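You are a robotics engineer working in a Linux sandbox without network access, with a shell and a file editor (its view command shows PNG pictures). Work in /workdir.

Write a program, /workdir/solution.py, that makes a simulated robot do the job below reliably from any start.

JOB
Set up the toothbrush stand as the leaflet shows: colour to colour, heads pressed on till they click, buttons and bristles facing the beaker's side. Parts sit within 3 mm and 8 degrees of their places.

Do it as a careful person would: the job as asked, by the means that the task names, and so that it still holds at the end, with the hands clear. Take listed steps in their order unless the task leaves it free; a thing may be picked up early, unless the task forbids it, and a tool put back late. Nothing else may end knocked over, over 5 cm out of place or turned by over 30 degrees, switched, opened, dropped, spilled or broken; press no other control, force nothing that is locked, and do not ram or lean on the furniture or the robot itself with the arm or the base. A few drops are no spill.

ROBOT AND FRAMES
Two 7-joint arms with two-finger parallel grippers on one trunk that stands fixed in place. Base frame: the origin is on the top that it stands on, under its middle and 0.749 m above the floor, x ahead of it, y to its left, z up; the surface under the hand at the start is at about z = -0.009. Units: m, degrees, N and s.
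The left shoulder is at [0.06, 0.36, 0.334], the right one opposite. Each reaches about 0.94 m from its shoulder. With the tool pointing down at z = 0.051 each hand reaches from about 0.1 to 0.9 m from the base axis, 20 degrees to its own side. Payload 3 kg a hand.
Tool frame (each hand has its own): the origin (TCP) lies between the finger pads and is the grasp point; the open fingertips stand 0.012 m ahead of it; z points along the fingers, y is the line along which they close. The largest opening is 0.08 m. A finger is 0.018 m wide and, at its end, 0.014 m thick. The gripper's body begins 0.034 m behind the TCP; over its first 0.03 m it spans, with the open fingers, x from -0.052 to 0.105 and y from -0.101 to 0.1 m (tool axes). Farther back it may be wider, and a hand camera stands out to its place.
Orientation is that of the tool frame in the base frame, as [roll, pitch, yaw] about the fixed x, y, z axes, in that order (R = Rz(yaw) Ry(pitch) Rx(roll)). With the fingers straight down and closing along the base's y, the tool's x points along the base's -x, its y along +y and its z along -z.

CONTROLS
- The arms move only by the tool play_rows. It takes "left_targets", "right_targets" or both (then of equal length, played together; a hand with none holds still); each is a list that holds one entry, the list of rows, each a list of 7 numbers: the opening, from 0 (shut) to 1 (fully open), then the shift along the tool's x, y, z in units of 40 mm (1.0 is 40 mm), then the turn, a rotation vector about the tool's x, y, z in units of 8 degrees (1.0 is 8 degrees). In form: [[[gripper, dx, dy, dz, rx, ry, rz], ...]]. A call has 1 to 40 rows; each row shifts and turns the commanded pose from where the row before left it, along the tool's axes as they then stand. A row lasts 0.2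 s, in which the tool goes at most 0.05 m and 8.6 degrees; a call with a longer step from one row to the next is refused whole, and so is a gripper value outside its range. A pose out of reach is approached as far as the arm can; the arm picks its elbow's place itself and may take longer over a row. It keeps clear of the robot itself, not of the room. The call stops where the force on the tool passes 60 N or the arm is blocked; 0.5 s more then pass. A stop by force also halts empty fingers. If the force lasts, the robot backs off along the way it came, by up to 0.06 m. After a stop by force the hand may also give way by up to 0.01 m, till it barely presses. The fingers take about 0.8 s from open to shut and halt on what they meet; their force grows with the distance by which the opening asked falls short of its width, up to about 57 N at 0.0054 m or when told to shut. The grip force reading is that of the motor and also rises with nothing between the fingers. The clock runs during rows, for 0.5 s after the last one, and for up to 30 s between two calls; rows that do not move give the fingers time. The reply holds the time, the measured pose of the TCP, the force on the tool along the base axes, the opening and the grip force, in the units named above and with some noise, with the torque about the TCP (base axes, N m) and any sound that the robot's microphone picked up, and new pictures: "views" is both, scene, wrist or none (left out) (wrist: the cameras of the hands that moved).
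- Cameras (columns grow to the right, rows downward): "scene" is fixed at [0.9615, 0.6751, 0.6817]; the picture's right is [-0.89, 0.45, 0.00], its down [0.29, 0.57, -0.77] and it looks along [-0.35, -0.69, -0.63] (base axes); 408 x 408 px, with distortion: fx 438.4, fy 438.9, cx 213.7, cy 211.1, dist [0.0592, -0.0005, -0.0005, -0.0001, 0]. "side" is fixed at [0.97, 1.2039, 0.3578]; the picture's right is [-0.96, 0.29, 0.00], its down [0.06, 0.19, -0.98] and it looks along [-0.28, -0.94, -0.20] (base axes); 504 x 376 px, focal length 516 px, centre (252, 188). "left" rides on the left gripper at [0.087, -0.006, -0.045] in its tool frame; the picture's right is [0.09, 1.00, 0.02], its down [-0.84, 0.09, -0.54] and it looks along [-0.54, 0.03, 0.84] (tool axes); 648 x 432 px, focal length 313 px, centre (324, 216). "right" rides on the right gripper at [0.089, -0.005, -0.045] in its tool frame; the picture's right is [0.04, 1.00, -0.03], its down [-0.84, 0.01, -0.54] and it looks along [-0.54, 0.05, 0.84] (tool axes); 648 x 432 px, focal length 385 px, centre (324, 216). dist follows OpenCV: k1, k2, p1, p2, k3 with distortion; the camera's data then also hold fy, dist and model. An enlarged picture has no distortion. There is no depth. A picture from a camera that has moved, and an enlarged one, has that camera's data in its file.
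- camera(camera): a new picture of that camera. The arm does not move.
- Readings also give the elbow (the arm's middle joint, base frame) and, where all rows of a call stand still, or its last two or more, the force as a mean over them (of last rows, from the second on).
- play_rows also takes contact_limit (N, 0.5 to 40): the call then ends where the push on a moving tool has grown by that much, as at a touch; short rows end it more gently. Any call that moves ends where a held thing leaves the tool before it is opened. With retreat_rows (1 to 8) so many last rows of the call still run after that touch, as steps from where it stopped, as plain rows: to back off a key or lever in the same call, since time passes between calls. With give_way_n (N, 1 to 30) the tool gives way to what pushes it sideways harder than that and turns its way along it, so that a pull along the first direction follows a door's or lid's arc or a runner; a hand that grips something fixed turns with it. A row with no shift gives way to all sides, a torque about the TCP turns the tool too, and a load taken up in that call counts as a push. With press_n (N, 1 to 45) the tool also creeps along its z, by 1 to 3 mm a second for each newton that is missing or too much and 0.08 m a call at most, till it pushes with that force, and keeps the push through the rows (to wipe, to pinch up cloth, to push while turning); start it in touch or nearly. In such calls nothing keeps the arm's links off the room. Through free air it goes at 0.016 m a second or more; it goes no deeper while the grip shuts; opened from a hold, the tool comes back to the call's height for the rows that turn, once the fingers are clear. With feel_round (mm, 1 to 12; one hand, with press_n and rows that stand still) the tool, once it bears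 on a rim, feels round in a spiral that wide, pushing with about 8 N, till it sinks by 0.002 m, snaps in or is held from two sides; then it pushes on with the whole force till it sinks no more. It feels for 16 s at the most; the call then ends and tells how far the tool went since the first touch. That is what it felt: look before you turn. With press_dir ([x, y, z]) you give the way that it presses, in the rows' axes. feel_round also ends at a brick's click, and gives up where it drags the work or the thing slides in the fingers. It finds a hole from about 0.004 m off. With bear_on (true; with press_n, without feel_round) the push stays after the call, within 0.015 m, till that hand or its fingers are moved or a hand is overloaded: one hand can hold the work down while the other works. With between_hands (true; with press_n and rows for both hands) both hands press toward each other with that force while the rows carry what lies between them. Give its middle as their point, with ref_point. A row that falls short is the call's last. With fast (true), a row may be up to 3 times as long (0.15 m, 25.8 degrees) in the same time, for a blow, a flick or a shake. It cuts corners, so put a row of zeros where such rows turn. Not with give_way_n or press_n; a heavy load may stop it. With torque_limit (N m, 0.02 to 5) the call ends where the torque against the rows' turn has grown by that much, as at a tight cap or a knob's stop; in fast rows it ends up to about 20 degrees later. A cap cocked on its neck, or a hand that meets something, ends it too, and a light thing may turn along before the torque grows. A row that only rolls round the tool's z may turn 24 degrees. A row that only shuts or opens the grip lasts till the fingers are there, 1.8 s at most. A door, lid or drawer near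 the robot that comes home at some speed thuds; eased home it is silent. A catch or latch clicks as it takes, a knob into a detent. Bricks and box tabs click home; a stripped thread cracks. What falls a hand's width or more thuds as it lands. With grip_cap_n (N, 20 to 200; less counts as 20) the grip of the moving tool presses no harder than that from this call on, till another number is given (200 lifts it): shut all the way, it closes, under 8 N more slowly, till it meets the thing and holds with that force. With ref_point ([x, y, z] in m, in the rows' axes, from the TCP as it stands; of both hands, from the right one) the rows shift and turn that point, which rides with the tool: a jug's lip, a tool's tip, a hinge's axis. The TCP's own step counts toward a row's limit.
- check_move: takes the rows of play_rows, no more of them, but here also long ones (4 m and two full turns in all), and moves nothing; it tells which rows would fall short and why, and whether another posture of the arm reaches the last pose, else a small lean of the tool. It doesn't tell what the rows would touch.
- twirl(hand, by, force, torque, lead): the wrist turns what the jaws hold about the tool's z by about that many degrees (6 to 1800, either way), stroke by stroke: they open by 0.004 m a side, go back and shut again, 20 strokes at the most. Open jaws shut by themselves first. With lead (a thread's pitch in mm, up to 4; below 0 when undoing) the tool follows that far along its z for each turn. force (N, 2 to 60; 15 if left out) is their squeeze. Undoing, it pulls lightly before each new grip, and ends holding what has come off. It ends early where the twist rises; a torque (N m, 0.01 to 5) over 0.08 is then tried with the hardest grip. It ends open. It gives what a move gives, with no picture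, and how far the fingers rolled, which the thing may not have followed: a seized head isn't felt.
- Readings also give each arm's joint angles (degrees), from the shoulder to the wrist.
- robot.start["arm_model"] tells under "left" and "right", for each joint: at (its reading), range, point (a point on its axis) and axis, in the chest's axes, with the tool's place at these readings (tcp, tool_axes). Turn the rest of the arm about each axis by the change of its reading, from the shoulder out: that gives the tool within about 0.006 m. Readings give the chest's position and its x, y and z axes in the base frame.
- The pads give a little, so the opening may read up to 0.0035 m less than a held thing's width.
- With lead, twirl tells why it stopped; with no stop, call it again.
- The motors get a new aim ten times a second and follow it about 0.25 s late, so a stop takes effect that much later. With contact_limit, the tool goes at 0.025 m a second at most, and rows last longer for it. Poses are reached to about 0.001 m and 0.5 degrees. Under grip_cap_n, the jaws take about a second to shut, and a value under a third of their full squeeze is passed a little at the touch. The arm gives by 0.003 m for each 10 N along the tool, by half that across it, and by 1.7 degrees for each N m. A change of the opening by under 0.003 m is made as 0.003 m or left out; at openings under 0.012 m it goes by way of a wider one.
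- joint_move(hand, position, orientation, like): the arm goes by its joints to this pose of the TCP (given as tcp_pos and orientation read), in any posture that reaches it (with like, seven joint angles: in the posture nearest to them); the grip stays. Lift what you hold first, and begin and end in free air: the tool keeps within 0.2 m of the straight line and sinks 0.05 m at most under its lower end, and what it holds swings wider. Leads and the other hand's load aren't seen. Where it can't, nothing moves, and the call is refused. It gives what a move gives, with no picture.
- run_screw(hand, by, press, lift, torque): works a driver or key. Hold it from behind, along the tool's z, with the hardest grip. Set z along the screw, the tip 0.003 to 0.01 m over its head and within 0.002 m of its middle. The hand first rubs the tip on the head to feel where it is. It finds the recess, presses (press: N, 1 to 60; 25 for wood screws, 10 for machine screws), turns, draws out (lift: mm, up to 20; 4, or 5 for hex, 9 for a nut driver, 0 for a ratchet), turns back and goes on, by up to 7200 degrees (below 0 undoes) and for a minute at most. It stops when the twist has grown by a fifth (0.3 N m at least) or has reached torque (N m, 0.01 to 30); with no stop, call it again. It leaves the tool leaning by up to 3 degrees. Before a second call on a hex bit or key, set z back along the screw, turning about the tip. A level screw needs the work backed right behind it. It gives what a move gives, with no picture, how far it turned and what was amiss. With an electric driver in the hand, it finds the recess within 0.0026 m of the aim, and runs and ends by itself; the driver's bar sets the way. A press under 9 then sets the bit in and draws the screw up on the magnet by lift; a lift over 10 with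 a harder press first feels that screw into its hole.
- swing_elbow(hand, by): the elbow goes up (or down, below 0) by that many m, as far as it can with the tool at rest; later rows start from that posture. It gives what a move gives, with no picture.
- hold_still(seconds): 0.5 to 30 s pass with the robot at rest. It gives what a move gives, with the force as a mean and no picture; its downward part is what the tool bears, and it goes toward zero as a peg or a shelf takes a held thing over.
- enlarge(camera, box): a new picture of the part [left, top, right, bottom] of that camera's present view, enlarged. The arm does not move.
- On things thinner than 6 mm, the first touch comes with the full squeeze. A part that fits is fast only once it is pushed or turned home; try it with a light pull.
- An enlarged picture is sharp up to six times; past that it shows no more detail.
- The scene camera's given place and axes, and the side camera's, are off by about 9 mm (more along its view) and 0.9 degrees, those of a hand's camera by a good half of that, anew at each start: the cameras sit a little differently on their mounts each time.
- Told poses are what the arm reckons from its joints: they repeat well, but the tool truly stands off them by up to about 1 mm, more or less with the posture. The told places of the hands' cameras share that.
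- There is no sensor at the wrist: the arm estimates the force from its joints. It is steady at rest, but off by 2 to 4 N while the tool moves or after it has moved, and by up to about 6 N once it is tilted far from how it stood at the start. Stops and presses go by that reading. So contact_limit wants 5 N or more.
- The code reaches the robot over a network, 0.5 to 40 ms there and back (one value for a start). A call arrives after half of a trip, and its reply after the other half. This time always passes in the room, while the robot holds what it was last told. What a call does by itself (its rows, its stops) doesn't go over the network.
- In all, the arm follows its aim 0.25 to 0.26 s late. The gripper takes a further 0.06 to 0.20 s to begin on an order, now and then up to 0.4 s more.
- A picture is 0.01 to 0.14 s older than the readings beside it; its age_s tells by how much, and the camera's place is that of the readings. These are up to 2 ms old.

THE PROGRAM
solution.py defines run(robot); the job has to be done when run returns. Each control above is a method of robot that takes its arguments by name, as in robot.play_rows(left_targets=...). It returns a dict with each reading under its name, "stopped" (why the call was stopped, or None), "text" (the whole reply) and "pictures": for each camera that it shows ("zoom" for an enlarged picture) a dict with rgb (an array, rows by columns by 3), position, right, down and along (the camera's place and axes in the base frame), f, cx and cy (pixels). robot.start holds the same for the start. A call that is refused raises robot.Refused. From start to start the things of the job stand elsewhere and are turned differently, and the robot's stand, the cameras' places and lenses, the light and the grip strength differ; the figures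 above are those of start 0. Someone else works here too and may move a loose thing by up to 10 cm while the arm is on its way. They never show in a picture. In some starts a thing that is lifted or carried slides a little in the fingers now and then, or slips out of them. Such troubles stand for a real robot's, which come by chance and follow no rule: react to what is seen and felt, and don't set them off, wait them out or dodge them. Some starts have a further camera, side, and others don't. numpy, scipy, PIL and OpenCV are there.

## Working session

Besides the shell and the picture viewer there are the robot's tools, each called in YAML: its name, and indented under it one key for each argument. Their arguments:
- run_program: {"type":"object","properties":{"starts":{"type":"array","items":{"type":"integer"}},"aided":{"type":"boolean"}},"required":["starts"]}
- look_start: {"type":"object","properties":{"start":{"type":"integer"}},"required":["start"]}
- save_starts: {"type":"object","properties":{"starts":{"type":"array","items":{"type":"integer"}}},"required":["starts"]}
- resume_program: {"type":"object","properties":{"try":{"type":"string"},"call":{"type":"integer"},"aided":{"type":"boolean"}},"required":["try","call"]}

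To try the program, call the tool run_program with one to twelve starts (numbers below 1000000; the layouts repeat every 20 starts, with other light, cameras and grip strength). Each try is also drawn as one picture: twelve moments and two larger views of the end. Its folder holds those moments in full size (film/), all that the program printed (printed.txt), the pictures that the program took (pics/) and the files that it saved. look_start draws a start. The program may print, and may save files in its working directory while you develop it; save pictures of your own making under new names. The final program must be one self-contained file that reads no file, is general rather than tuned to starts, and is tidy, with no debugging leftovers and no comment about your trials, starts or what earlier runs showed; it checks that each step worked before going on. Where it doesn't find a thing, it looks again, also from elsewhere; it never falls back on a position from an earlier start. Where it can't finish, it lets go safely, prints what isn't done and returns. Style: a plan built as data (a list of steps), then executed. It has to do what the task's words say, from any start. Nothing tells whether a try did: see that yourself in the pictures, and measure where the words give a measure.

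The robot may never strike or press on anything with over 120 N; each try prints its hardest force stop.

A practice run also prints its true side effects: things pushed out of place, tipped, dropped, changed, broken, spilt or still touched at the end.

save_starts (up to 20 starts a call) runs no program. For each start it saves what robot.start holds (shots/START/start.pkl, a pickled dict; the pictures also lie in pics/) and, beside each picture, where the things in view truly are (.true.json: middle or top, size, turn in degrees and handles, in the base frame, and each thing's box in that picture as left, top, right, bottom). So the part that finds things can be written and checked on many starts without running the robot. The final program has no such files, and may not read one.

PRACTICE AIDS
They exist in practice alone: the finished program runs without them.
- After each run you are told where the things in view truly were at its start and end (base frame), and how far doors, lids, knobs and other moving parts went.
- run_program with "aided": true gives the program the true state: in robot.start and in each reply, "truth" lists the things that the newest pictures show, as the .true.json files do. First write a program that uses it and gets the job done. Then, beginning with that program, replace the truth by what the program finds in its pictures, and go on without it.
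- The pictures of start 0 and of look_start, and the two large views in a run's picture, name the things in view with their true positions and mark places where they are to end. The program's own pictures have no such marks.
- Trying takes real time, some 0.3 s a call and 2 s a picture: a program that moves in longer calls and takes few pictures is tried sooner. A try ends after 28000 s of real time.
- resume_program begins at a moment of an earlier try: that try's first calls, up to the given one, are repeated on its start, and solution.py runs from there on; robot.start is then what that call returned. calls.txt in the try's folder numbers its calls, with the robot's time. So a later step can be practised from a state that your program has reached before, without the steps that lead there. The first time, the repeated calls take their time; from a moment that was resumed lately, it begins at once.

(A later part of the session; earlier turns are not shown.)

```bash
        """Whether a part could be there: over the table, and in no other thing."""
        middle = self.middle(part, pose)
        return (cv2.pointPolygonTest(self.edge, middle[:2].tolist(), True) > -0.02
                and middle[2] > self.ground(middle) - 0.012 and np.all(distance(self.things(), middle) > 0.005))

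    def find(self, part, chart, lying, closer, refuted):
        self.cover(chart.views)
        centred = shift(z=-part.shape.height * self.scale / 2)
        placings = [shift(*(p @ centred)[:2, 3]) @ p for p in self.placings(part, lying)]
        guesses = [(score, guess) for score, guess in chart.find(part.looks, self.scale, placings, 9, 0.014)
                   if score > 0.25 and self.vacant(part, guess)]
        for score, guess in guesses[:5]:
            views = self.shown(part, guess, chart.views)[:4]
            if len(views) < 2 or score in refuted:
                continue
            quality, pose = self.examine(part, guess, views)
            note(" ", part, "%.2f" % score, "%.2f" % quality, pose[:3, 3] * 1e3, pose[2, 2].round(2))
            needed = 0.7
            if quality > 0.35 and (quality < 0.75 or lying or part.kind in STATIONS):
                close = closer(self.skin(part, pose), 0.015)
                self.cover([close])
                if self.shown(part, pose, [close]):
                    views, needed = [close], 0.6
                    quality, pose = self.examine(part, pose, views)
                    note("     closer %.2f" % quality, pose[:3, 3] * 1e3, pose[2, 2].round(2))
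            if quality > needed and self.vacant(part, pose):
                part.pose = pose
                part.hue = self.hue_at(chart.views, carry(pose @ sized(self.scale), part.looks[0][2]))
                return
            refuted.append(score)
'''
s=s.replace('''    def swap(self''','''    def lose(self):
        self.last, self.pose, self.seated = self.pose[:3, 3], None, False

    def swap(self''').replace("self.pose, self.hue, self.seated = None, 44.0, False","self.pose, self.last, self.hue, self.seated = None, None, 44.0, False")
open('src/35_scene.py','w').write(s)
E
cat > src/50_plan.py <<'E'


# ---------------------------------------------------------------- grasps and routes

Grasp = namedtuple("Grasp", "cost hand part hold opening")

# The turns about its axis after which a part looks the same, and the force to hold it with.
SYMMETRY = {"handle": 360, "ring": 15, "head": 360, "beaker": 15, "tube": 180}
SQUEEZE = {"handle": 200, "ring": 200, "head": 200, "beaker": 22, "tube": 20}


def gaps(poses, points, boxes):
    """For each tool pose, how far the nearest point stays from the boxes; below zero if it is inside."""
    reach = np.abs(boxes).max() + 0.06
    points = points[np.all((points > poses[:, :3, 3].min(0) - reach) & (points < poses[:, :3, 3].max(0) + reach), 1)]
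    middle, half = np.mean(boxes, 1)[..., None], np.diff(boxes, axis=1)[:, 0, :, None] / 2
    low, high = np.min(boxes, (0, 1)) - 0.04, np.max(boxes, (0, 1)) + 0.04
    found = []
    for pose in poses:
        local = (points - pose[:3, 3]) @ pose[:3, :3]
        local = local[np.all((local > low) & (local < high), 1)].T.copy()
        found.append((np.abs(local - middle) - half).max(1).min(initial=0.04))
    return np.array(found)


def crowding(gap, wanted, least):
    """The cost of a gap: nothing from the wanted width on, endless under the least."""
    return np.where(gap < least, np.inf, 4 * (np.maximum(wanted - gap, 0) / (wanted - least)) ** 2)


class Planner:
    """Chooses grasps, places, viewpoints and routes that keep the arms clear of the scene."""

    def __init__(self, scene, hands):
        self.scene, self.hands = scene, hands

    def arm_gaps(self, hand, poses):
        """How far the wrist and forearm stay from the table and the things on it."""
        wrist, forearm = hand.posture(poses)[:2]
        tree = cKDTree(np.r_[self.scene.things(hand.load), self.scene.ledges()][::3])
        return np.min([tree.query(wrist)[0] - 0.08, tree.query(wrist - 0.14 * forearm)[0] - 0.08,
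                       wrist[:, 2] - self.scene.table - 0.08], 0)

    def arm_cost(self, hand, poses):
        strain = hand.strain(poses)
        return np.where(strain > 1.1, np.inf, 1.5 * strain ** 2) + crowding(self.arm_gaps(hand, poses), 0.025, 0.0)

    def room_cost(self, poses, opening, things):
        """The cost of the hand's nearness to things, ledges and the ground."""
        boxes = hand_boxes(opening)
        corners = np.concatenate([corners_of(box) for box in boxes[6:]])
        corners = np.array([carry(pose, corners) for pose in poses])
        return (crowding(gaps(poses, things, boxes), 8 * MM, 1.2 * MM)
                + crowding(gaps(poses, self.scene.ledges(), boxes), 3 * MM, -2.5 * MM)
                + crowding((corners[..., 2] - self.scene.ground(corners)).min(1), 9 * MM, 2 * MM))

    def holds(self, part):
        """Ways to hold a part: triples (cost, the tool's pose in the part's frame, opening)."""
        scale, kind = self.scene.scale, part.kind
        if part.tilt() > 45:
            top = heading(part.pose[2, :2])
            heights = {"handle": (70, 95), "ring": (4.5,), "head": (46,), "beaker": (50,), "tube": (55, 95)}[kind]
            options = [(abs(lean - 65) / 25, z * scale, top + flip, 0, lean * sign)
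                       for z in heights for lean in (45, 55, 65, 72, 80, 90) for flip, sign in ((0, 1), (180, -1))]
        else:
            z = {"handle": 147 * scale - 30 * MM, "ring": 4.5 * scale, "head": 56.4 * scale - 7 * MM,
                 "beaker": 60 * scale, "tube": 124 * scale - 20 * MM}[kind]
            leans = {"ring": (0, -12, 12, -24, 24, -35, 35), "beaker": (0, -12, 12), "tube": (0, -15, 15)}.get(kind, (0,))
            slants = [(0, lean) for lean in leans] + [(-4 * MM, 0), (4 * MM, 0)] * (kind in STATIONS)
            options = [(abs(lean) / 20 + abs(x) * 150 + (kind == "handle") * abs(np.sin(np.radians(2 * a))), z, a, x, lean)
                       for a in range(0, 360, 90 if kind == "tube" else 15) for x, lean in slants]
        skin, found = part.shape.skin * scale, []
        for cost, z, a, x, lean in options:
            hold = shift(z=z) @ turn(z=a) @ shift(x) @ turn(y=lean) @ TOOL_DOWN
            local = carry(inverse(hold), skin)
            passed = local[(np.abs(local[:, 0]) < 11 * MM) & (local[:, 2] < 13 * MM)]
            opening = min(2 * np.abs(passed[:, 1]).max() + 7 * MM, FULL_OPENING)
            boxes = hand_boxes(opening)
            tips = carry(part.pose @ hold, np.r_[corners_of(boxes[0]), corners_of(boxes[3])])
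            rise = self.scene.skin(part)[:, 2].min() + 1.2 * MM - tips[:, 2].min()
            hold = shift(*max(rise, 0) * part.pose[2, :3]) @ hold
            if self.thickness(part, inverse(hold)) > 0 and gaps(hold[None], skin, boxes[6:])[0] > 2 * MM:
                found.append((cost, hold, opening))
        return found

    def thickness(self, part, held):
        """How thick a part is between the pads."""
        local = carry(held, part.shape.skin * self.scene.scale)
        between = local[(np.abs(local[:, 0]) < 8 * MM) & (np.abs(local[:, 2] - 3.5 * MM) < 8 * MM), 1]
        return np.ptp(between) if len(between) else 0.0

    def seats(self, part):
        return np.array([self.scene.seat(part) @ turn(z=a) for a in range(0, 360, SYMMETRY[part.kind])])

    def spots(self, part):
        """Poses in which a part could be stood on the bare table, well away from everything."""
        spots = self.scene.spots
        room = cKDTree(np.r_[self.scene.things(part), carry(self.scene.stand, self.scene.top)][:, :2]).query(spots[:, :2])[0]
        return np.reshape([shift(*spot) @ turn(z=a) for spot in spots[room > 0.11] for a in range(0, 360, 30)], (-1, 4, 4))

    def goal(self, hand, part, hold, opening, goals):
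        """The easiest of the goals for a part held in that way, with its cost."""
        poses = goals @ hold
        way = 2 * distance(goals[:, :3, 3], part.pose[:3, 3])
        way += np.abs(hand.posture(poses)[3] - hand.posture(part.pose @ hold)[3]) / 400
        best = np.argsort(way + 1.5 * hand.strain(poses) ** 2)[:40]
        carrier = self.scene.parts.get(("handle", part.colour)), self.scene.parts.get(("ring", part.colour))
        things = self.scene.things(part, *[other for other in carrier if other and other.seated])
        cost = way[best] + self.arm_cost(hand, poses[best]) + self.room_cost(poses[best], opening, things)
        return cost.min(), goals[best[np.argmin(cost)]]

    def grasp(self, part, goals, hands=None, without=None):
        """The best way to take a part to one of the goals, or None."""
        holds = self.holds(part)
        if not holds or not len(goals):
            return None
        things = self.scene.things(part, without)
        things = things[distance(things, part.pose[:3, 3]) < 0.4]
        poses = np.array([part.pose @ hold for _, hold, _ in holds])
        room = [cost + self.room_cost(pose[None], opening, things)[0] for pose, (cost, _, opening) in zip(poses, holds)]
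        sight = gaps(poses @ shift(z=0.008) @ turn(y=-37), things, MM * np.array([[(-1, -1, -140), (1, 1, -15)]]))
        room = np.array(room) + 1.5 * ramp(sight, 0.012, 0.002)
        options = []
        for hand in hands or self.hands:
            costs = room + self.arm_cost(hand, poses) + 3 * max(0.0, -hand.side * part.pose[1, 3])
            options += [Grasp(cost, hand, part, *hold[1:]) for cost, hold in zip(costs, holds)]
        best = None
        for option in sorted(options, key=lambda option: option.cost):
            if option.cost >= (best.cost - 0.6 if best else np.inf):
                break
            cost, goal = self.goal(option.hand, part, option.hold, option.opening, goals)
            route = [shift(z=z) @ pose @ option.hold for pose in (part.pose, goal) for z in (0.15, 0, 0.15)]
            if option.cost + cost < (best.cost if best else np.inf) and option.hand.reaches(*route):
                best = option._replace(cost=option.cost + cost)
        return best

    def route(self, hand, target):
        """A way to the target that rises just high enough to clear everything."""
        boxes = hand_boxes(max(hand.width, hand.opening))
        if hand.load:
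            skin = self.scene.skin(hand.load, hand.held)
            boxes = np.r_[boxes, [[skin.min(0), skin.max(0)]]]
        points = np.r_[self.scene.things(hand.load), self.scene.ledges()]
        for level in max(hand.aim[2, 3], target[2, 3]) + np.arange(0, 0.4, 0.025):
            ends = [shift(z=level - pose[2, 3]) @ pose for pose in (hand.aim, target)]
            across = np.array([pose for pose in hand.path(ends, 0.03) if pose[2, 3] > level - 1e-4])
            lowest = min(carry(pose, corners_of(box))[:, 2].min() for pose in across[::2] for box in boxes)
            if min(gaps(across, points, boxes).min(), lowest - self.scene.table) > 0.025 and self.arm_gaps(hand, across).min() > 0:
                break
        return ends[0], ends[0], ends[1], ends[1], target
E
cat > src/60_job.py <<'E'


# ---------------------------------------------------------------- the job

Step = namedtuple("Step", "action kind colour", defaults=(None, None))

PLAN = ([Step("measure_stand"), Step("survey")]
        + [Step("fit", "handle", colour) for colour in COLOURS] + [Step("inspect", "handle")]
        + [Step("fit", "ring", colour) for colour in COLOURS]
        + [Step("fit", "head", colour) for colour in COLOURS]
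        + [Step("fit", "beaker"), Step("fit", "tube"), Step("inspect")])
ATTEMPTS = 9

# Viewpoints: the bearing from the arm's own direction, the dip below the level and the distance.
STAND_VIEWS = ((80, 55, 0.34), (20, 85, 0.5), (-50, 50, 0.42), (-110, 55, 0.34), (0, 62, 0.28))
SEARCH_VIEWS = ((-165, 58, 0.42), (-80, 58, 0.42), (70, 58, 0.42), (-5, 70, 0.42))
HOVER = 0.06


class Job:
    """Carries out the plan's steps."""

    def __init__(self, robot):
        self.hands = [Hand(robot, "left"), Hand(robot, "right")]
        self.parts = {(step.kind, step.colour): Part(step.kind, step.colour) for step in PLAN if step.action == "fit"}
        self.scene = self.planner = self.working = None
        self.overviews, self.finished, self.searches = [], set(), 0

    # Moving about

    def travel(self, hand, target):
        if self.planner:
            hand.move(*self.planner.route(hand, target))
        else:
            level = max(hand.aim[2, 3], target[2, 3], 0.3)
            hand.move(*[shift(z=level - pose[2, 3]) @ pose for pose in (hand.aim, target)], target)

    def park(self, hand):
        place = shift(0.42, 0.47 * hand.side, 0.43) @ TOOL_DOWN
        if distance(hand.aim[:3, 3], place[:3, 3]) > 0.01:
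            self.travel(hand, place)

    def use(self, hand):
        """Makes room for one hand to work."""
        for other in self.hands:
            if other is not hand:
                self.park(other)

    def nearest_hand(self, place):
        return min(self.hands, key=lambda hand: abs(distance(hand.shoulder[:2], place[:2]) - 0.45))

    def face(self, hand, target, bearing, dip, reach):
        """Points the camera at a target from about that side, as far as the arm finds it easy."""
        changes = grid(range(-180, 180, 15), (-15, -8, 0, 8, 15), (0, 0.06, 0.12))
        poses = np.array([hand.facing(target, reach + r, bearing + b, dip + d) for b, d, r in changes])
        cost = np.abs(changes) @ (1 / 40, 1 / 15, 10) + 3 * hand.strain(poses) ** 2 + 50 * (poses[:, 2, 3] < 0.2)
        if self.planner:
            cost += 50 * (self.planner.arm_gaps(hand, poses) < 0.02)
        for pose in poses[np.argsort(cost)[:40]]:
            clear = not self.scene or gaps(pose[None], self.scene.things(), hand_boxes(FULL_OPENING))[0] > 0.03
            if clear and hand.reaches(pose):
                hand.opening = FULL_OPENING
                return self.travel(hand, pose)
        raise Setback(f"the {hand.name} arm finds no viewpoint")

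    def look_round(self, hand, target, viewpoints, *framing):
        self.use(hand)
        views = []
        for bearing, dip, reach in viewpoints:
            self.face(hand, target, heading(target - hand.shoulder) + bearing * hand.side, dip, reach)
            views.append(hand.picture(*framing))
        return views

    # Finding things

    def measure_stand(self, step, attempt):
        """Finds the stand, and uses it to learn the parts' size and how the cameras sit."""
        self.overviews = []
        for hand in self.hands:
            place = np.array([0.46 + 0.05 * (attempt % 3 - (attempt > 0)), 0.24 * hand.side, 0])
            self.travel(hand, hand.facing(place, 0.56, -12 * attempt * hand.side, 82))
            self.overviews.append(hand.picture())
        found = find_stand(self.overviews, 0.022)
        if not found:
            raise Setback("the stand is not in sight")
        (stand, scale), sightings, touches = found, [], []
        for hand in self.hands:
            viewpoints = [(bearing + 7 * attempt, dip, reach) for bearing, dip, reach in STAND_VIEWS]
            views = self.look_round(hand, stand[:3, 3], viewpoints, carry(stand, border(*STAND_HALF) * scale), 0.02)
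            sightings.append(sight_stand(views, stand, scale))
            if len(sightings[-1]) < 4:
                raise Setback("the stand is not seen clearly")
            stand, scale, _ = calibrate(sightings, touches, stand, scale)
            touches.append(self.touch(hand, carry(stand, np.array([25, 5, 0]) * scale)))
        stand, scale, corrections = calibrate(sightings, touches, stand, scale)
        for hand, correction, pairs, overview in zip(self.hands, corrections, sightings, self.overviews):
            hand.correction = correction
            for view in [overview] + [view for view, _ in pairs]:
                view.pose = view.told @ correction
        self.scene = Scene(self.parts, stand, scale, [view for pairs in sightings for view, _ in pairs] + self.overviews)
        self.scene.find_furniture(self.overviews)
        self.planner = Planner(self.scene, self.hands)

    def touch(self, hand, place):
        """The height at which the fingertips meet a surface."""
        hand.opening = 0.004
        pose = shift(*place + FINGERTIP * UP) @ TOOL_DOWN
        hand.move(shift(z=0.2) @ pose, shift(z=0.01) @ pose)
        for _ in range(3):
            if 0 < hand.feel(shift(z=-0.012) @ pose, 0.002) < 0.016:
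                height = hand.pose[2, 3] - FINGERTIP
                hand.move(shift(z=0.2) @ pose)
                return height
        raise Setback("the stand's top is not felt where it was seen")

    def search(self, place, variant=0):
        hand = self.nearest_hand(place)
        target = np.r_[place[:2], self.scene.table + 0.03]
        viewpoints = [(bearing + wrap(35 * variant, 90), dip, reach) for bearing, dip, reach in SEARCH_VIEWS]
        views = self.look_round(hand, target, viewpoints)
        if len(self.overviews) < 10:
            self.overviews += views
            for view in self.overviews:
                view.hide(np.zeros((0, 3)))
            self.scene.find_furniture(self.overviews)
        self.scene.search(views, target, hand.picture)

    def survey(self, step, attempt):
        """Looks over both sides of the stand."""
        for side in (-1, 1):
            beside = carry(self.scene.stand, (0, 0.28 * side, 0))
            self.search(min([tray[:3, 3] for tray in self.scene.trays if distance(tray[:3, 3], beside) < 0.25] or [beside],
                            key=lambda place: distance(place, beside)), attempt)

    def look_for(self, part):
        """Searches where the part was last seen, then all over the table."""
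        places = [carry(self.scene.stand, (x, y, 0)) for x, y in ((0, 0.3), (0, -0.3), (0, 0))]
        if part.last is not None:
            places = [part.last] + sorted(places, key=lambda place: distance(place, part.last))
        for place in places:
            self.searches += 1
            self.search(place, self.searches)
            if part.pose is not None:
                return
        raise Setback(f"the {part} is not found")

    def look_at(self, hand, part, spread):
        """Measures a part from where the hand is; returns how well it is seen."""
        view = hand.picture(self.scene.skin(part), 0.012)
        self.scene.cover([view], part)
        pose, share = self.scene.fit(part, part.pose, [view], spread, 0.002, 8)
        likeness = self.scene.likeness(part, pose, [view])
        note("look", part, "%.2f %.2f" % (share, likeness), (pose[:3, 3] - part.pose[:3, 3]) * 1e3, turn_of(inverse(part.pose) @ pose))
        if share < 0.5 or likeness < 0.1:
            part.lose()
            raise Setback(f"the {part} is not where it was")
        part.pose = pose

    # Handling

    def pick(self, grasp, goals):
        """Takes hold of a part after a last look at it, and lifts it."""
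        _, hand, part, hold, opening = grasp
        self.use(hand)
        lean = 4 if part.tilt() > 3 or part.kind == "ring" else 0.5
        for _ in range(3):
            hand.opening = opening
            self.travel(hand, part.pose @ hold @ shift(z=-HOVER))
            before = self.scene.skin(part)
            self.look_at(hand, part, [0.002, 0.002, 0.001, lean, lean, 6 if SYMMETRY[part.kind] > 90 else 0.01])
            self.scene.settle(part)
            grasp = self.planner.grasp(part, goals, [hand])
            if not grasp:
                raise Setback(f"there is no room to take the {part}")
            _, _, _, hold, opening = grasp
            if np.linalg.norm(turn_of(inverse(hand.aim) @ part.pose @ hold)) < 20:
                break
        pose = part.pose @ hold
        note("pick", part, hand.name, "%.1f" % grasp.cost, pose[:3, 3] * 1e3, turn_of(pose @ TOOL_DOWN), "open %.1f" % (opening * 1e3))
        hand.opening = opening
        hand.move(pose @ shift(z=-HOVER), pose @ shift(z=-0.045), step=0.008)
        short = hand.feel(pose, 0.005)
        if short > 2.5 * MM and hand.feel(pose) > 2.5 * MM:
            raise Setback(f"something is in the way of the {part}")
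        if short:
            hand.move(hand.aim @ shift(z=-0.7 * MM))
        hand.set_jaws(0, grip_cap_n=SQUEEZE[part.kind])
        hand.load, hand.held, hand.release = part, inverse(hand.pose) @ part.pose, opening
        hand.held = shift(y=-(hand.held @ hold)[1, 3]) @ hand.held
        note("gripped %.1f of %.1f" % (hand.width * 1e3, self.planner.thickness(part, hand.held) * 1e3), short)
        if abs(hand.width + 1.3 * MM - self.planner.thickness(part, hand.held)) > 3.5 * MM:
            self.let_go(hand)
            raise Setback(f"the {part} is not between the fingers")
        hand.move(shift(z=0.03) @ hand.aim, step=0.01)

    def let_go(self, hand):
        hand.load.pose = hand.pose @ hand.held
        hand.set_jaws(hand.release)
        hand.load = None
        hand.move(hand.aim @ shift(z=-HOVER), step=0.015)

    def look_in_hand(self, hand, *framed):
        """Measures how the part sits in the fingers; returns the view."""
        part = hand.load
        part.pose = hand.pose @ hand.held
        view = hand.picture(np.concatenate([self.scene.skin(part), *framed]), 0.012)
        spread = [0.0015, 0.0005, 0.002, 1.5, 3, 3 if SYMMETRY[part.kind] > 90 else 0.01]
        pose, share = self.scene.fit(part, part.pose, [view], spread, 0.003, 10, hand.pose @ shift(z=0.005))
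        change = inverse(hand.pose) @ pose @ inverse(hand.held)
        note("in hand %.2f" % share, change[:3, 3] * 1e3, turn_of(change), "w %.1f" % (hand.width * 1e3))
        if share < 0.4:
            raise Setback(f"the {part} is not seen in the fingers")
        part.pose, hand.held = pose, inverse(hand.pose) @ pose
        return view

    def look_at_seat(self, view, part):
        """Measures the stand or the handle that is to take a part, in the same view as the part."""
        scene = self.scene
        if part.kind in STATIONS:
            handle = self.parts["handle", part.colour]
            scene.cover([view], handle)
            pose, share = scene.fit(handle, handle.pose, [view], [0.001, 0.001, 0.0004, 0.1, 0.1, 0.1], 0.002, 4)
            note("  handle %.2f" % share, (pose[:3, 3] - handle.pose[:3, 3]) * 1e3)
            if share > 0.45:
                handle.pose = pose
        else:
            view.hide(scene.things())
            pose, share = fit_stand(view, scene.stand, scene.scale, [0.001, 0.001, 1e-5, 1e-3, 1e-3, 0.2], 0.002, 0)
            note("  stand %.2f" % share, (pose[:3, 3] - scene.stand[:3, 3]) * 1e3)
            if share > 0.5:
                scene.stand = pose

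    def lower_into_seat(self, hand):
        """Lines the held part up with its seat and lowers it till it rests there."""
        part, scene = hand.load, self.scene
        travel = (147 - STATIONS[part.kind] if part.kind in STATIONS else DEPTHS[part.kind]) * scene.scale
        entered = travel - 3 * MM if part.kind == "head" else 2.5 * MM
        goal = self.planner.goal(hand, part, inverse(hand.held), hand.release, self.planner.seats(part))[1]
        spin = inverse(scene.seat(part)) @ goal

        def over(height, aside=(0, 0)):
            return shift(*aside, height) @ upright(scene.seat(part)) @ spin @ inverse(hand.held)

        self.travel(hand, over(travel + 0.02))
        for aside in MM * np.array([(0, 0), (0, 0), (1.5, 0), (-1.5, 0), (0, 1.5), (0, -1.5)]):
            mouth = carry(scene.seat(part), circle(0.02 if part.kind in STATIONS else 0.05, -0.015))
            self.look_at_seat(self.look_in_hand(hand, mouth), part)
            hand.move(over(travel + 0.016, aside), over(travel + 0.005, aside), step=0.005)
            for _ in range(2):
                hand.feel(over(-0.008, aside))
                offset = inverse(scene.seat(part)) @ hand.pose @ hand.held
                note("  lowered", offset[:3, 3] * 1e3, hand.force)
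                if offset[2, 3] < entered:
                    return
            hand.move(over(travel + 0.02), step=0.006)
        raise Setback(f"the {part} does not go into its place")

    def press_home(self, hand):
        """Presses a head on till it clicks."""
        heard = ""
        for force, seconds in ((20, 2), (33, 1.6), (45, 2.4)):
            heard = hand.press(force, seconds)
            if heard:
                break
        for _ in range(0 if heard else 3):
            if not heard and hand.force[2] < 52:
                hand.play(hand.path([hand.aim @ shift(z=0.002)] * 3, 0.001))
                heard = hand.reply.get("heard")
        hand.press(2, 1.6)
        note("  pressed", force, heard, (inverse(self.scene.seat(hand.load)) @ hand.pose @ hand.held)[:3, 3] * 1e3)

    def set_down(self, hand):
        """Stands the held part on a bare place of the table."""
        part = hand.load
        part.pose = hand.pose @ hand.held
        goal = self.planner.goal(hand, part, inverse(hand.held), hand.release, self.planner.spots(part))[1]
        self.travel(hand, shift(z=0.03) @ goal @ inverse(hand.held))
        try:
            self.look_in_hand(hand)
        finally:
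            hand.move(shift(z=0.01) @ goal @ inverse(hand.held), step=0.008)
            hand.feel(shift(z=-0.006) @ goal @ inverse(hand.held), 0.002)
            self.let_go(hand)

    def misfit(self, part):
        """How far a part is from its seat, as a share of what is allowed."""
        offset = inverse(self.scene.seat(part)) @ part.pose
        miss = distance(self.scene.middle(part), self.scene.middle(part, self.scene.seat(part)))
        spin = wrap(heading((inverse(self.scene.stand) @ part.pose)[:3, 0]), SYMMETRY[part.kind])
        note("misfit", part, offset[:3, 3] * 1e3, "%.1f %.1f" % (spin, part.tilt()))
        return max(miss / (3 * MM), part.tilt() / 8, abs(spin) / 8 * (SYMMETRY[part.kind] > 90))

    # The steps

    def fit(self, step, attempt):
        """Puts a part in its place."""
        part = self.parts[step.kind, step.colour]
        for missing in [other for other in self.parts.values() if other.kind == part.kind and other.pose is None]:
            if missing.pose is None and (missing is part or not attempt):
                self.look_for(missing)
        if part.kind == "head":
            self.choose_head(part)
        grasp = part.tilt() <= 45 and self.planner.grasp(part, self.planner.seats(part))
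        if not grasp:
            return self.make_ready(part)
        hand = grasp.hand
        self.pick(grasp, self.planner.seats(part))
        self.lower_into_seat(hand)
        if part.kind == "head":
            self.press_home(hand)
        self.let_go(hand)
        part.pose = upright(part.pose)
        self.look_at(hand, part, [0.001, 0.001, 0.001, 0.5, 0.5, 4])
        part.seated = self.misfit(part) < 0.9
        if not part.seated:
            raise Setback(f"the {part} does not sit right")

    def choose_head(self, part):
        """The heads are all alike: makes the easiest one this step's part."""
        loose = [other for other in self.scene.known() if other.kind == "head" and not other.seated and other.tilt() <= 45]
        grasps = [self.planner.grasp(other, self.planner.seats(part)) for other in loose]
        if any(grasps):
            part.swap(min(filter(None, grasps), key=lambda grasp: grasp.cost).part)

    def make_ready(self, part):
        """Stands a lying part up, or takes away a neighbour that leaves no room for the hand."""
        lying = part.tilt() > 45
        goals = self.planner.spots(part) if lying else self.planner.seats(part)
        near = sorted((other for other in self.scene.known(part) if not other.seated),
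                      key=lambda other: distance(self.scene.skin(other), self.scene.middle(part)).min())[:5]
        near = itertools.chain([part] * lying, (other for other in near if self.planner.grasp(part, goals, without=other)), near)
        for other in near:
            spots = self.planner.spots(other)
            grasp = self.planner.grasp(other, spots)
            if grasp:
                note("setting aside", other)
                self.pick(grasp, spots)
                self.set_down(grasp.hand)
                other.pose = upright(other.pose)
                return self.look_at(grasp.hand, other, [0.002, 0.002, 0.001, 0.5, 0.5, 8])
        raise Setback(f"there is no way to take the {part}")

    def inspect(self, step, attempt):
        """Looks at the stand from the front and checks every part that has been put in."""
        scene = self.scene
        target = scene.on_stand((-20, 0, 80))
        hand = self.nearest_hand(target)
        self.use(hand)
        seated = [part for part in scene.known() if part.seated]
        views = []
        for bearing in (150, 210):
            self.face(hand, target, heading(scene.stand[:3, 0]) + bearing, 48, 0.28)
            views.append(hand.picture(np.concatenate([scene.skin(part) for part in seated]), 0.01))
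        for part in seated:
            scene.cover(views, part)
            showing = scene.shown(part, part.pose, views)
            if showing:
                quality, pose = scene.examine(part, part.pose, showing)
                note("inspect", part, "%.2f" % quality, (pose[:3, 3] - part.pose[:3, 3]) * 1e3, turn_of(inverse(part.pose) @ pose))

    def recover(self):
        """Frees both hands and lifts them clear."""
        for hand in self.hands:
            if hand.load:
                hand.set_jaws(0)
                if hand.width < 2.5 * MM:
                    hand.load.pose = hand.pose @ hand.held
                    hand.load.lose()
                    hand.load = None
            if hand.aim[2, 3] < 0.2:
                hand.move(shift(z=HOVER) @ hand.aim, step=0.015)
            if hand.load:
                self.set_down(hand)

    def done(self, step):
        return self.parts[step.kind, step.colour].seated if step.action == "fit" else step in self.finished

    def possible(self, step):
        before = {"ring": "handle", "head": "ring"}.get(step.kind)
        return step is PLAN[0] or self.scene and (not before or self.parts[before, step.colour].seated)

    def execute(self, plan):
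        """Always works at the first step that is not done; returns those that could not be done."""
        attempts = Counter()
        while True:
            open_steps = [step for step in plan if not self.done(step)]
            step = next((s for s in open_steps if attempts[s] < ATTEMPTS and self.possible(s)), None)
            if step is None:
                return open_steps
            note("STEP", *step, attempts[step], self.hands[0].reply["clock"], self.hands[1].reply["clock"])
            try:
                getattr(self, step.action)(step, attempts[step])
                self.finished.add(step)
            except Setback as setback:
                print(f"Setback: {setback}.")
                note("SETBACK", setback)
                with suppress(Setback):
                    self.recover()
            attempts[step] += 1


def run(robot):
    job = Job(robot)
    undone = job.execute(PLAN)
    for hand in job.hands:
        with suppress(Setback):
            job.park(hand)
    for step in undone:
        print("Not done:", *filter(None, step))
    if not undone:
        print("The toothbrush stand is set up.")
E
python3 - <<'E'
s=open('/workdir/src/00_head.py').read()
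s=s.replace("from collections import Counter, namedtuple\n","from collections import Counter, namedtuple\nfrom contextlib import suppress\n").replace("from scipy.spatial.transform","from scipy.spatial import cKDTree\nfrom scipy.spatial.transform")
s=s.replace('''def nudge(six)''','''def upright(pose):
    return shift(*pose[:3, 3]) @ turn(z=heading(pose[:3, 0]))


def nudge(six)''')
open('/workdir/src/00_head.py','w').write(s)
s=open('/workdir/src/40_hand.py').read()
s=s.replace("FULL_OPENING = 0.08\n","FULL_OPENING = 0.08\nFINGERTIP = 0.012\n").replace("self.load = self.held = None","self.load = self.held = self.release = None")
open('/workdir/src/40_hand.py','w').write(s)
s=open('/workdir/src/35_scene.py').read()
s=s.replace('''    def cover(self''','''    def settle(self, part):
        """Takes a part that seems nearly upright to stand flat."""
        if part.tilt() < (6 if part.kind == "ring" else 2.5):
            flat = upright(part.pose)
            part.pose = shift(*self.middle(part) - self.middle(part, flat)) @ flat

    def cover(self''').replace('''                part.pose = pose
                part.hue''','''                part.pose = pose
                self.settle(part)
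                part.hue''')
open('/workdir/src/35_scene.py','w').write(s)
s=open('/workdir/src/50_plan.py').read()
s=s.replace('''+ 3 * max(0.0, -hand.side * part.pose[1, 3])
''','''+ 3 * max(0.0, -hand.side * part.pose[1, 3])
            if hands:
                costs += [np.linalg.norm(turn_of(inverse(hand.aim) @ pose)) > 10 for pose in poses]
''')
open('/workdir/src/50_plan.py','w').write(s)
E
cat > dev/harness.py <<'E'


import pickle, time, traceback
np.set_printoptions(precision=1,suppress=True,linewidth=170)
_LOG=open('log.txt','w'); _R=[]
def note(*a):
    print('[%d p%d]'%(_R[0].calls,_R[0].pics) if _R else '',*a,file=_LOG,flush=True)
    if a and a[0] in('STEP','SETBACK','look','pick') or str(a[0]).startswith('in hand'): _compare(a[0])
_NAMES={'handle':'toothbrush handle','ring':'marker ring','head':'brush head','beaker':'rinsing beaker','tube':'travel toothpaste'}
_J=[]; _SAID={}
def _compare(tag):
    T=_R[0].truth; j=_J[0]
    if not T or not j.scene or tag in('STEP','pick'): return
    for t in T:
        ks=[p for p in j.scene.known() if _NAMES[p.kind]==t['name']]
        if t['name'] not in _NAMES.values(): continue
        d=min([distance(j.scene.middle(p),t['centre']) for p in ks]+[9])
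        key=tuple(np.round(t['centre'],2))
        if d>.004 and key not in _SAID: _SAID[key]=1; print('      TRUTH off by %d:'%(d*1e3),t['name'],t['centre'],t['yaw'],t['tilt'],file=_LOG,flush=True)
class _Robot:
    def __init__(s,r): s.r=r; s.start=r.start; s.Refused=r.Refused; s.calls=0; s.pics=0; s.truth=None; s.aided='truth' in r.start; s.views=[]
    def __getattr__(s,n):
        def f(**k):
            s.calls+=1; rep=getattr(s.r,n)(**k)
            if rep.get('pictures'): s.pics+=1; s.truth=rep.get('truth')
            if rep.get('heard'): note('heard',rep['heard'])
            return rep
        return f
_init=Job.__init__
def _init2(self,robot): _init(self,robot); _J.append(self)
Job.__init__=_init2
_pic=Hand.picture
def _pic2(self,*a):
    v=_pic(self,*a); j=_J[0]
    _R[0].views.append(dict(n=_R[0].pics,hand=self.name,told=v.told,cor=self.correction,f=v.f,centre=v.centre,fingers=v.fingers,pose=self.pose,width=self.width,held=self.held if self.load else None,load=(self.load.kind,self.load.colour) if self.load else None,truth=_R[0].truth,
        parts={k:(p.pose,p.seated,p.hue) for k,p in j.parts.items()},stand=j.scene.stand if j.scene else None))
    return v
Hand.picture=_pic2
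_run=run
def run(robot):
    r=_Robot(robot); _R.append(r); t0=time.process_time()
    try: _run(r)
    except Exception: note(traceback.format_exc()); raise
    finally:
        j=_J[0]; end=[]
        if r.aided:
            for cam in('scene','left','right'): end.append(robot.camera(camera=cam)['truth'])
        note('END cpu %.0f'%(time.process_time()-t0),[str(p) for p in j.parts.values() if not p.seated])
        pickle.dump(dict(views=r.views,end=end,start=robot.start.get('truth'),hands=[dict(mount=h.mount,shoulder=h.shoulder,correction=h.correction,f=h.f) for h in j.hands],scene={k:v for k,v in vars(j.scene).items() if k!='parts'} if j.scene else None),open('data.pkl','wb'))
E
cat > build.sh <<'E'
cd /workdir; cat src/*.py dev/harness.py $1 > solution.py; python3 -m pyflakes solution.py 2>/dev/null; python3 -c "import ast;ast.parse(open('solution.py').read())"
E
sh build.sh; wc -l solution.py
```

```text
1599 solution.py
```

run_program:
  starts: [20,22,25]
  aided: true

```text
start 20: the program crashed; ended at 449 s after 336 calls; force stops 0; side effects: none; picture: runs/012_start20/film.png
truly, at the start (base frame, m): toothbrush stand middle [0.537, -0.004, 0.006], turned 92.0 degrees; toothbrush handle middle [0.537, -0.341, 0.074], turned -21.0 degrees; marker ring middle [0.622, 0.266, 0.0], turned 173.0 degrees; toothbrush handle middle [0.545, -0.243, 0.074], turned -22.0 degrees; marker ring middle [0.705, 0.289, -0.004], turned -179.0 degrees; toothbrush handle middle [0.48, -0.233, 0.074], turned 146.0 degrees; marker ring middle [0.661, 0.319, 0.0], turned -179.0 degrees; toothbrush handle middle [0.482, -0.283, 0.074], turned -124.0 degrees; marker ring middle [0.594, 0.403, -0.004], turned -95.0 degrees; rinsing beaker middle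 [0.635, -0.293, 0.035], turned 137.0 degrees; travel toothpaste middle [0.477, 0.279, 0.062], turned 25.0 degrees; brush head middle [0.533, 0.21, 0.033], turned 98.0 degrees; brush head middle [0.565, 0.231, 0.033], turned 114.0 degrees; brush head middle [0.567, 0.283, 0.033], turned 62.0 degrees; brush head middle [0.557, 0.321, 0.033], turned 101.0 degrees; brush head tray middle [0.555, 0.262, -0.001], turned 87.0 degrees
truly, at the end (base frame, m): toothbrush stand middle [0.538, -0.004, 0.006], turned 92.0 degrees; toothbrush handle middle [0.499, -0.099, 0.078], turned 92.0 degrees; marker ring middle [0.622, 0.266, 0.0], turned 173.0 degrees; toothbrush handle middle [0.497, -0.037, 0.078], turned 90.0 degrees; marker ring middle [0.705, 0.289, -0.004], turned -179.0 degrees; toothbrush handle middle [0.493, 0.026, 0.078], turned 91.0 degrees; marker ring middle [0.661, 0.319, 0.0], turned -179.0 degrees; toothbrush handle middle [0.491, 0.086, 0.078], turned 92.0 degrees; marker ring middle [0.594, 0.403, -0.004], turned -95.0 degrees; rinsing beaker middle [0.635, -0.293, 0.035], turned 137.0 degrees; travel toothpaste middle [0.477, 0.279, 0.062], turned 25.0 degrees; brush head middle [0.533, 0.21, 0.033], turned 98.0 degrees; brush head middle [0.565, 0.231, 0.033], turned 114.0 degrees; brush head middle [0.567, 0.283, 0.033], turned 62.0 degrees; brush head middle [0.557, 0.321, 0.033], turned 101.0 degrees; brush head tray middle [0.555, 0.262, -0.001], turned 87.0 degrees
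Setback: the handle (orange) does not go into its place.
Setback: the handle (orange) does not go into its place.
Setback: the handle (orange) does not go into its place.
Traceback (most recent call last):
  File "solution.py", line 1592, in run
    try: _run(r)
         ~~~~^^^
  File "solution.py", line 1543, in run
    undone = job.execute(PLAN)
  File "solution.py", line 1531, in execute
    getattr(self, step.action)(step, attempts[step])
    ~~~~~~~~~~~~~~~~~~~~~~~~~~^^^^^^^^^^^^^^^^^^^^^^
  File "solution.py", line 1444, in fit
    return self.make_ready(part)
           ~~~~~~~~~~~~~~~^^^^^^
  File "solution.py", line 1470, in make_ready
    near = itertools.chain([part] * lying, (other for other in near if self.planner.grasp(part, goals, without=other)), near)
                           ~~~~~~~^~~~~~~
TypeError: can't multiply sequence by non-int of type 'numpy.bool'

start 22: the program crashed; ended at 744 s after 464 calls; force stops 1, the hardest at 60 N; side effects: none; picture: runs/012_start22/film.png
truly, at the start (base frame, m): toothbrush stand middle [0.57, 0.012, 0.007], turned 96.0 degrees; toothbrush handle middle [0.617, -0.335, 0.075], turned 8.0 degrees; marker ring middle [0.437, 0.308, 0.0], turned 41.0 degrees; toothbrush handle middle [0.575, -0.252, 0.075], turned 71.0 degrees; marker ring middle [0.647, 0.424, -0.003], turned 84.0 degrees; toothbrush handle middle [0.524, -0.233, 0.075], turned -164.0 degrees; marker ring middle [0.579, 0.261, 0.0], turned -113.0 degrees; toothbrush handle middle [0.528, -0.386, 0.075], turned 161.0 degrees; marker ring middle [0.549, 0.354, 0.0], turned 142.0 degrees; rinsing beaker middle [0.689, -0.241, 0.036], turned -64.0 degrees; travel toothpaste middle [0.435, 0.202, 0.063], turned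 -146.0 degrees; brush head middle [0.534, 0.212, 0.033], turned 121.0 degrees; brush head middle [0.532, 0.248, 0.033], turned 125.0 degrees; brush head middle [0.502, 0.293, 0.033], turned 85.0 degrees; brush head middle [0.492, 0.336, 0.033], turned 138.0 degrees; handle tray middle [0.609, -0.301, -0.003], turned 96.0 degrees
truly, at the end (base frame, m): toothbrush stand middle [0.57, 0.012, 0.007], turned 96.0 degrees; toothbrush handle middle [0.536, -0.085, 0.08], turned 96.0 degrees; marker ring middle [0.536, -0.085, 0.133], turned -84.0 degrees; toothbrush handle middle [0.529, -0.024, 0.08], turned 96.0 degrees; marker ring middle [0.53, -0.024, 0.133], turned 34.0 degrees; toothbrush handle middle [0.523, 0.038, 0.08], turned 95.0 degrees; marker ring middle [0.523, 0.038, 0.133], turned -134.0 degrees; toothbrush handle middle [0.516, 0.101, 0.08], turned 97.0 degrees; marker ring middle [0.549, 0.364, 0.0], turned 139.0 degrees; rinsing beaker middle [0.689, -0.241, 0.036], turned -64.0 degrees; travel toothpaste middle [0.439, 0.211, 0.063], turned -143.0 degrees; brush head middle [0.555, 0.267, 0.004], turned 165.0 degrees; brush head middle [0.538, -0.085, 0.176], turned 95.0 degrees; brush head middle [0.486, 0.255, 0.003], turned 2.0 degrees; brush head middle [0.44, 0.373, 0.007], turned 42.0 degrees; handle tray middle [0.609, -0.301, -0.003], turned 96.0 degrees
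Setback: the ring (yellow) does not go into its place.
Setback: something is in the way of the ring (yellow).
Setback: something is in the way of the ring (yellow).
Setback: something is in the way of the ring (yellow).
Setback: something is in the way of the ring (yellow).
Setback: something is in the way of the ring (yellow).
Setback: something is in the way of the ring (yellow).
Setback: something is in the way of the ring (yellow).
Setback: something is in the way of the ring (yellow).
Setback: the head (yellow) is not found.
Setback: the head (yellow) is not found.
Traceback (most recent call last):
  File "solution.py", line 1592, in run
    try: _run(r)
         ~~~~^^^
  File "solution.py", line 1543, in run
    undone = job.execute(PLAN)
  File "solution.py", line 1531, in execute
    getattr(self, step.action)(step, attempts[step])
    ~~~~~~~~~~~~~~~~~~~~~~~~~~^^^^^^^^^^^^^^^^^^^^^^
  File "solution.py", line 1444, in fit
    return self.make_ready(part)
           ~~~~~~~~~~~~~~~^^^^^^
  File "solution.py", line 1470, in make_ready
    near = itertools.chain([part] * lying, (other for other in near if self.planner.grasp(part, goals, without=other)), near)
                           ~~~~~~~^~~~~~~
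TypeError: can't multiply sequence by non-int of type 'numpy.bool'

start 25: the program crashed; ended at 270 s after 207 calls; force stops 0; side effects: none; picture: runs/012_start25/film.png
truly, at the start (base frame, m): toothbrush stand middle [0.521, 0.111, 0.012], turned 93.0 degrees; toothbrush handle middle [0.469, -0.172, 0.075], turned 85.0 degrees; marker ring middle [0.42, 0.359, 0.007], turned -24.0 degrees; toothbrush handle middle [0.521, -0.178, 0.075], turned -40.0 degrees; marker ring middle [0.638, 0.345, 0.003], turned 5.0 degrees; toothbrush handle middle [0.441, -0.254, 0.075], turned 115.0 degrees; marker ring middle [0.623, 0.516, 0.003], turned 160.0 degrees; toothbrush handle middle [0.546, -0.232, 0.075], turned -95.0 degrees; marker ring middle [0.396, 0.468, 0.007], turned -66.0 degrees; rinsing beaker middle [0.622, -0.202, 0.039], turned -40.0 degrees; travel toothpaste middle [0.526, 0.46, 0.064], turned 44.0 degrees; brush head middle [0.463, 0.288, 0.037], turned 13.0 degrees; brush head middle [0.479, 0.334, 0.037], turned 132.0 degrees; brush head middle [0.478, 0.413, 0.037], turned 75.0 degrees; brush head middle [0.453, 0.448, 0.037], turned 89.0 degrees; brush head tray middle [0.479, 0.375, 0.006], turned 85.0 degrees
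truly, at the end (base frame, m): toothbrush stand middle [0.522, 0.111, 0.012], turned 93.0 degrees; toothbrush handle middle [0.486, 0.022, 0.079], turned 94.0 degrees; marker ring middle [0.42, 0.359, 0.007], turned -24.0 degrees; toothbrush handle middle [0.484, 0.08, 0.079], turned 93.0 degrees; marker ring middle [0.638, 0.345, 0.003], turned 5.0 degrees; toothbrush handle middle [0.48, 0.138, 0.079], turned 93.0 degrees; marker ring middle [0.623, 0.516, 0.003], turned 160.0 degrees; toothbrush handle middle [0.478, 0.195, 0.079], turned 96.0 degrees; marker ring middle [0.396, 0.468, 0.007], turned -66.0 degrees; rinsing beaker middle [0.622, -0.202, 0.039], turned -40.0 degrees; travel toothpaste middle [0.526, 0.46, 0.064], turned 44.0 degrees; brush head middle [0.463, 0.288, 0.037], turned 13.0 degrees; brush head middle [0.479, 0.334, 0.037], turned 132.0 degrees; brush head middle [0.478, 0.413, 0.037], turned 75.0 degrees; brush head middle [0.453, 0.448, 0.037], turned 89.0 degrees; hand towel middle [0.366, -0.802, 0.407], its own corners [[0.346, -0.636, 0.264], [0.37, -0.961, 0.264], [0.389, -0.969, 0.266], [0.358, -0.648, 0.266]], 9% lying open
Setback: the left arm fell short.
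Traceback (most recent call last):
  File "solution.py", line 1592, in run
    try: _run(r)
         ~~~~^^^
  File "solution.py", line 1543, in run
    undone = job.execute(PLAN)
  File "solution.py", line 1531, in execute
    getattr(self, step.action)(step, attempts[step])
    ~~~~~~~~~~~~~~~~~~~~~~~~~~^^^^^^^^^^^^^^^^^^^^^^
  File "solution.py", line 1444, in fit
    return self.make_ready(part)
           ~~~~~~~~~~~~~~~^^^^^^
  File "solution.py", line 1470, in make_ready
    near = itertools.chain([part] * lying, (other for other in near if self.planner.grasp(part, goals, without=other)), near)
                           ~~~~~~~^~~~~~~
TypeError: can't multiply sequence by non-int of type 'numpy.bool'
```

```bash
cd /workdir && wc -l src/* dev/harness.py && cat build.sh
```

```text
   82 src/00_head.py
  188 src/10_shapes.py
   14 src/15_body.py
  174 src/20_vision.py
  113 src/30_search.py
  258 src/35_scene.py
  158 src/40_hand.py
  152 src/50_plan.py
  411 src/60_job.py
   49 dev/harness.py
 1599 total
cd /workdir; cat src/*.py dev/harness.py $1 > solution.py; python3 -m pyflakes solution.py 2>/dev/null; python3 -c "import ast;ast.parse(open('solution.py').read())"
```

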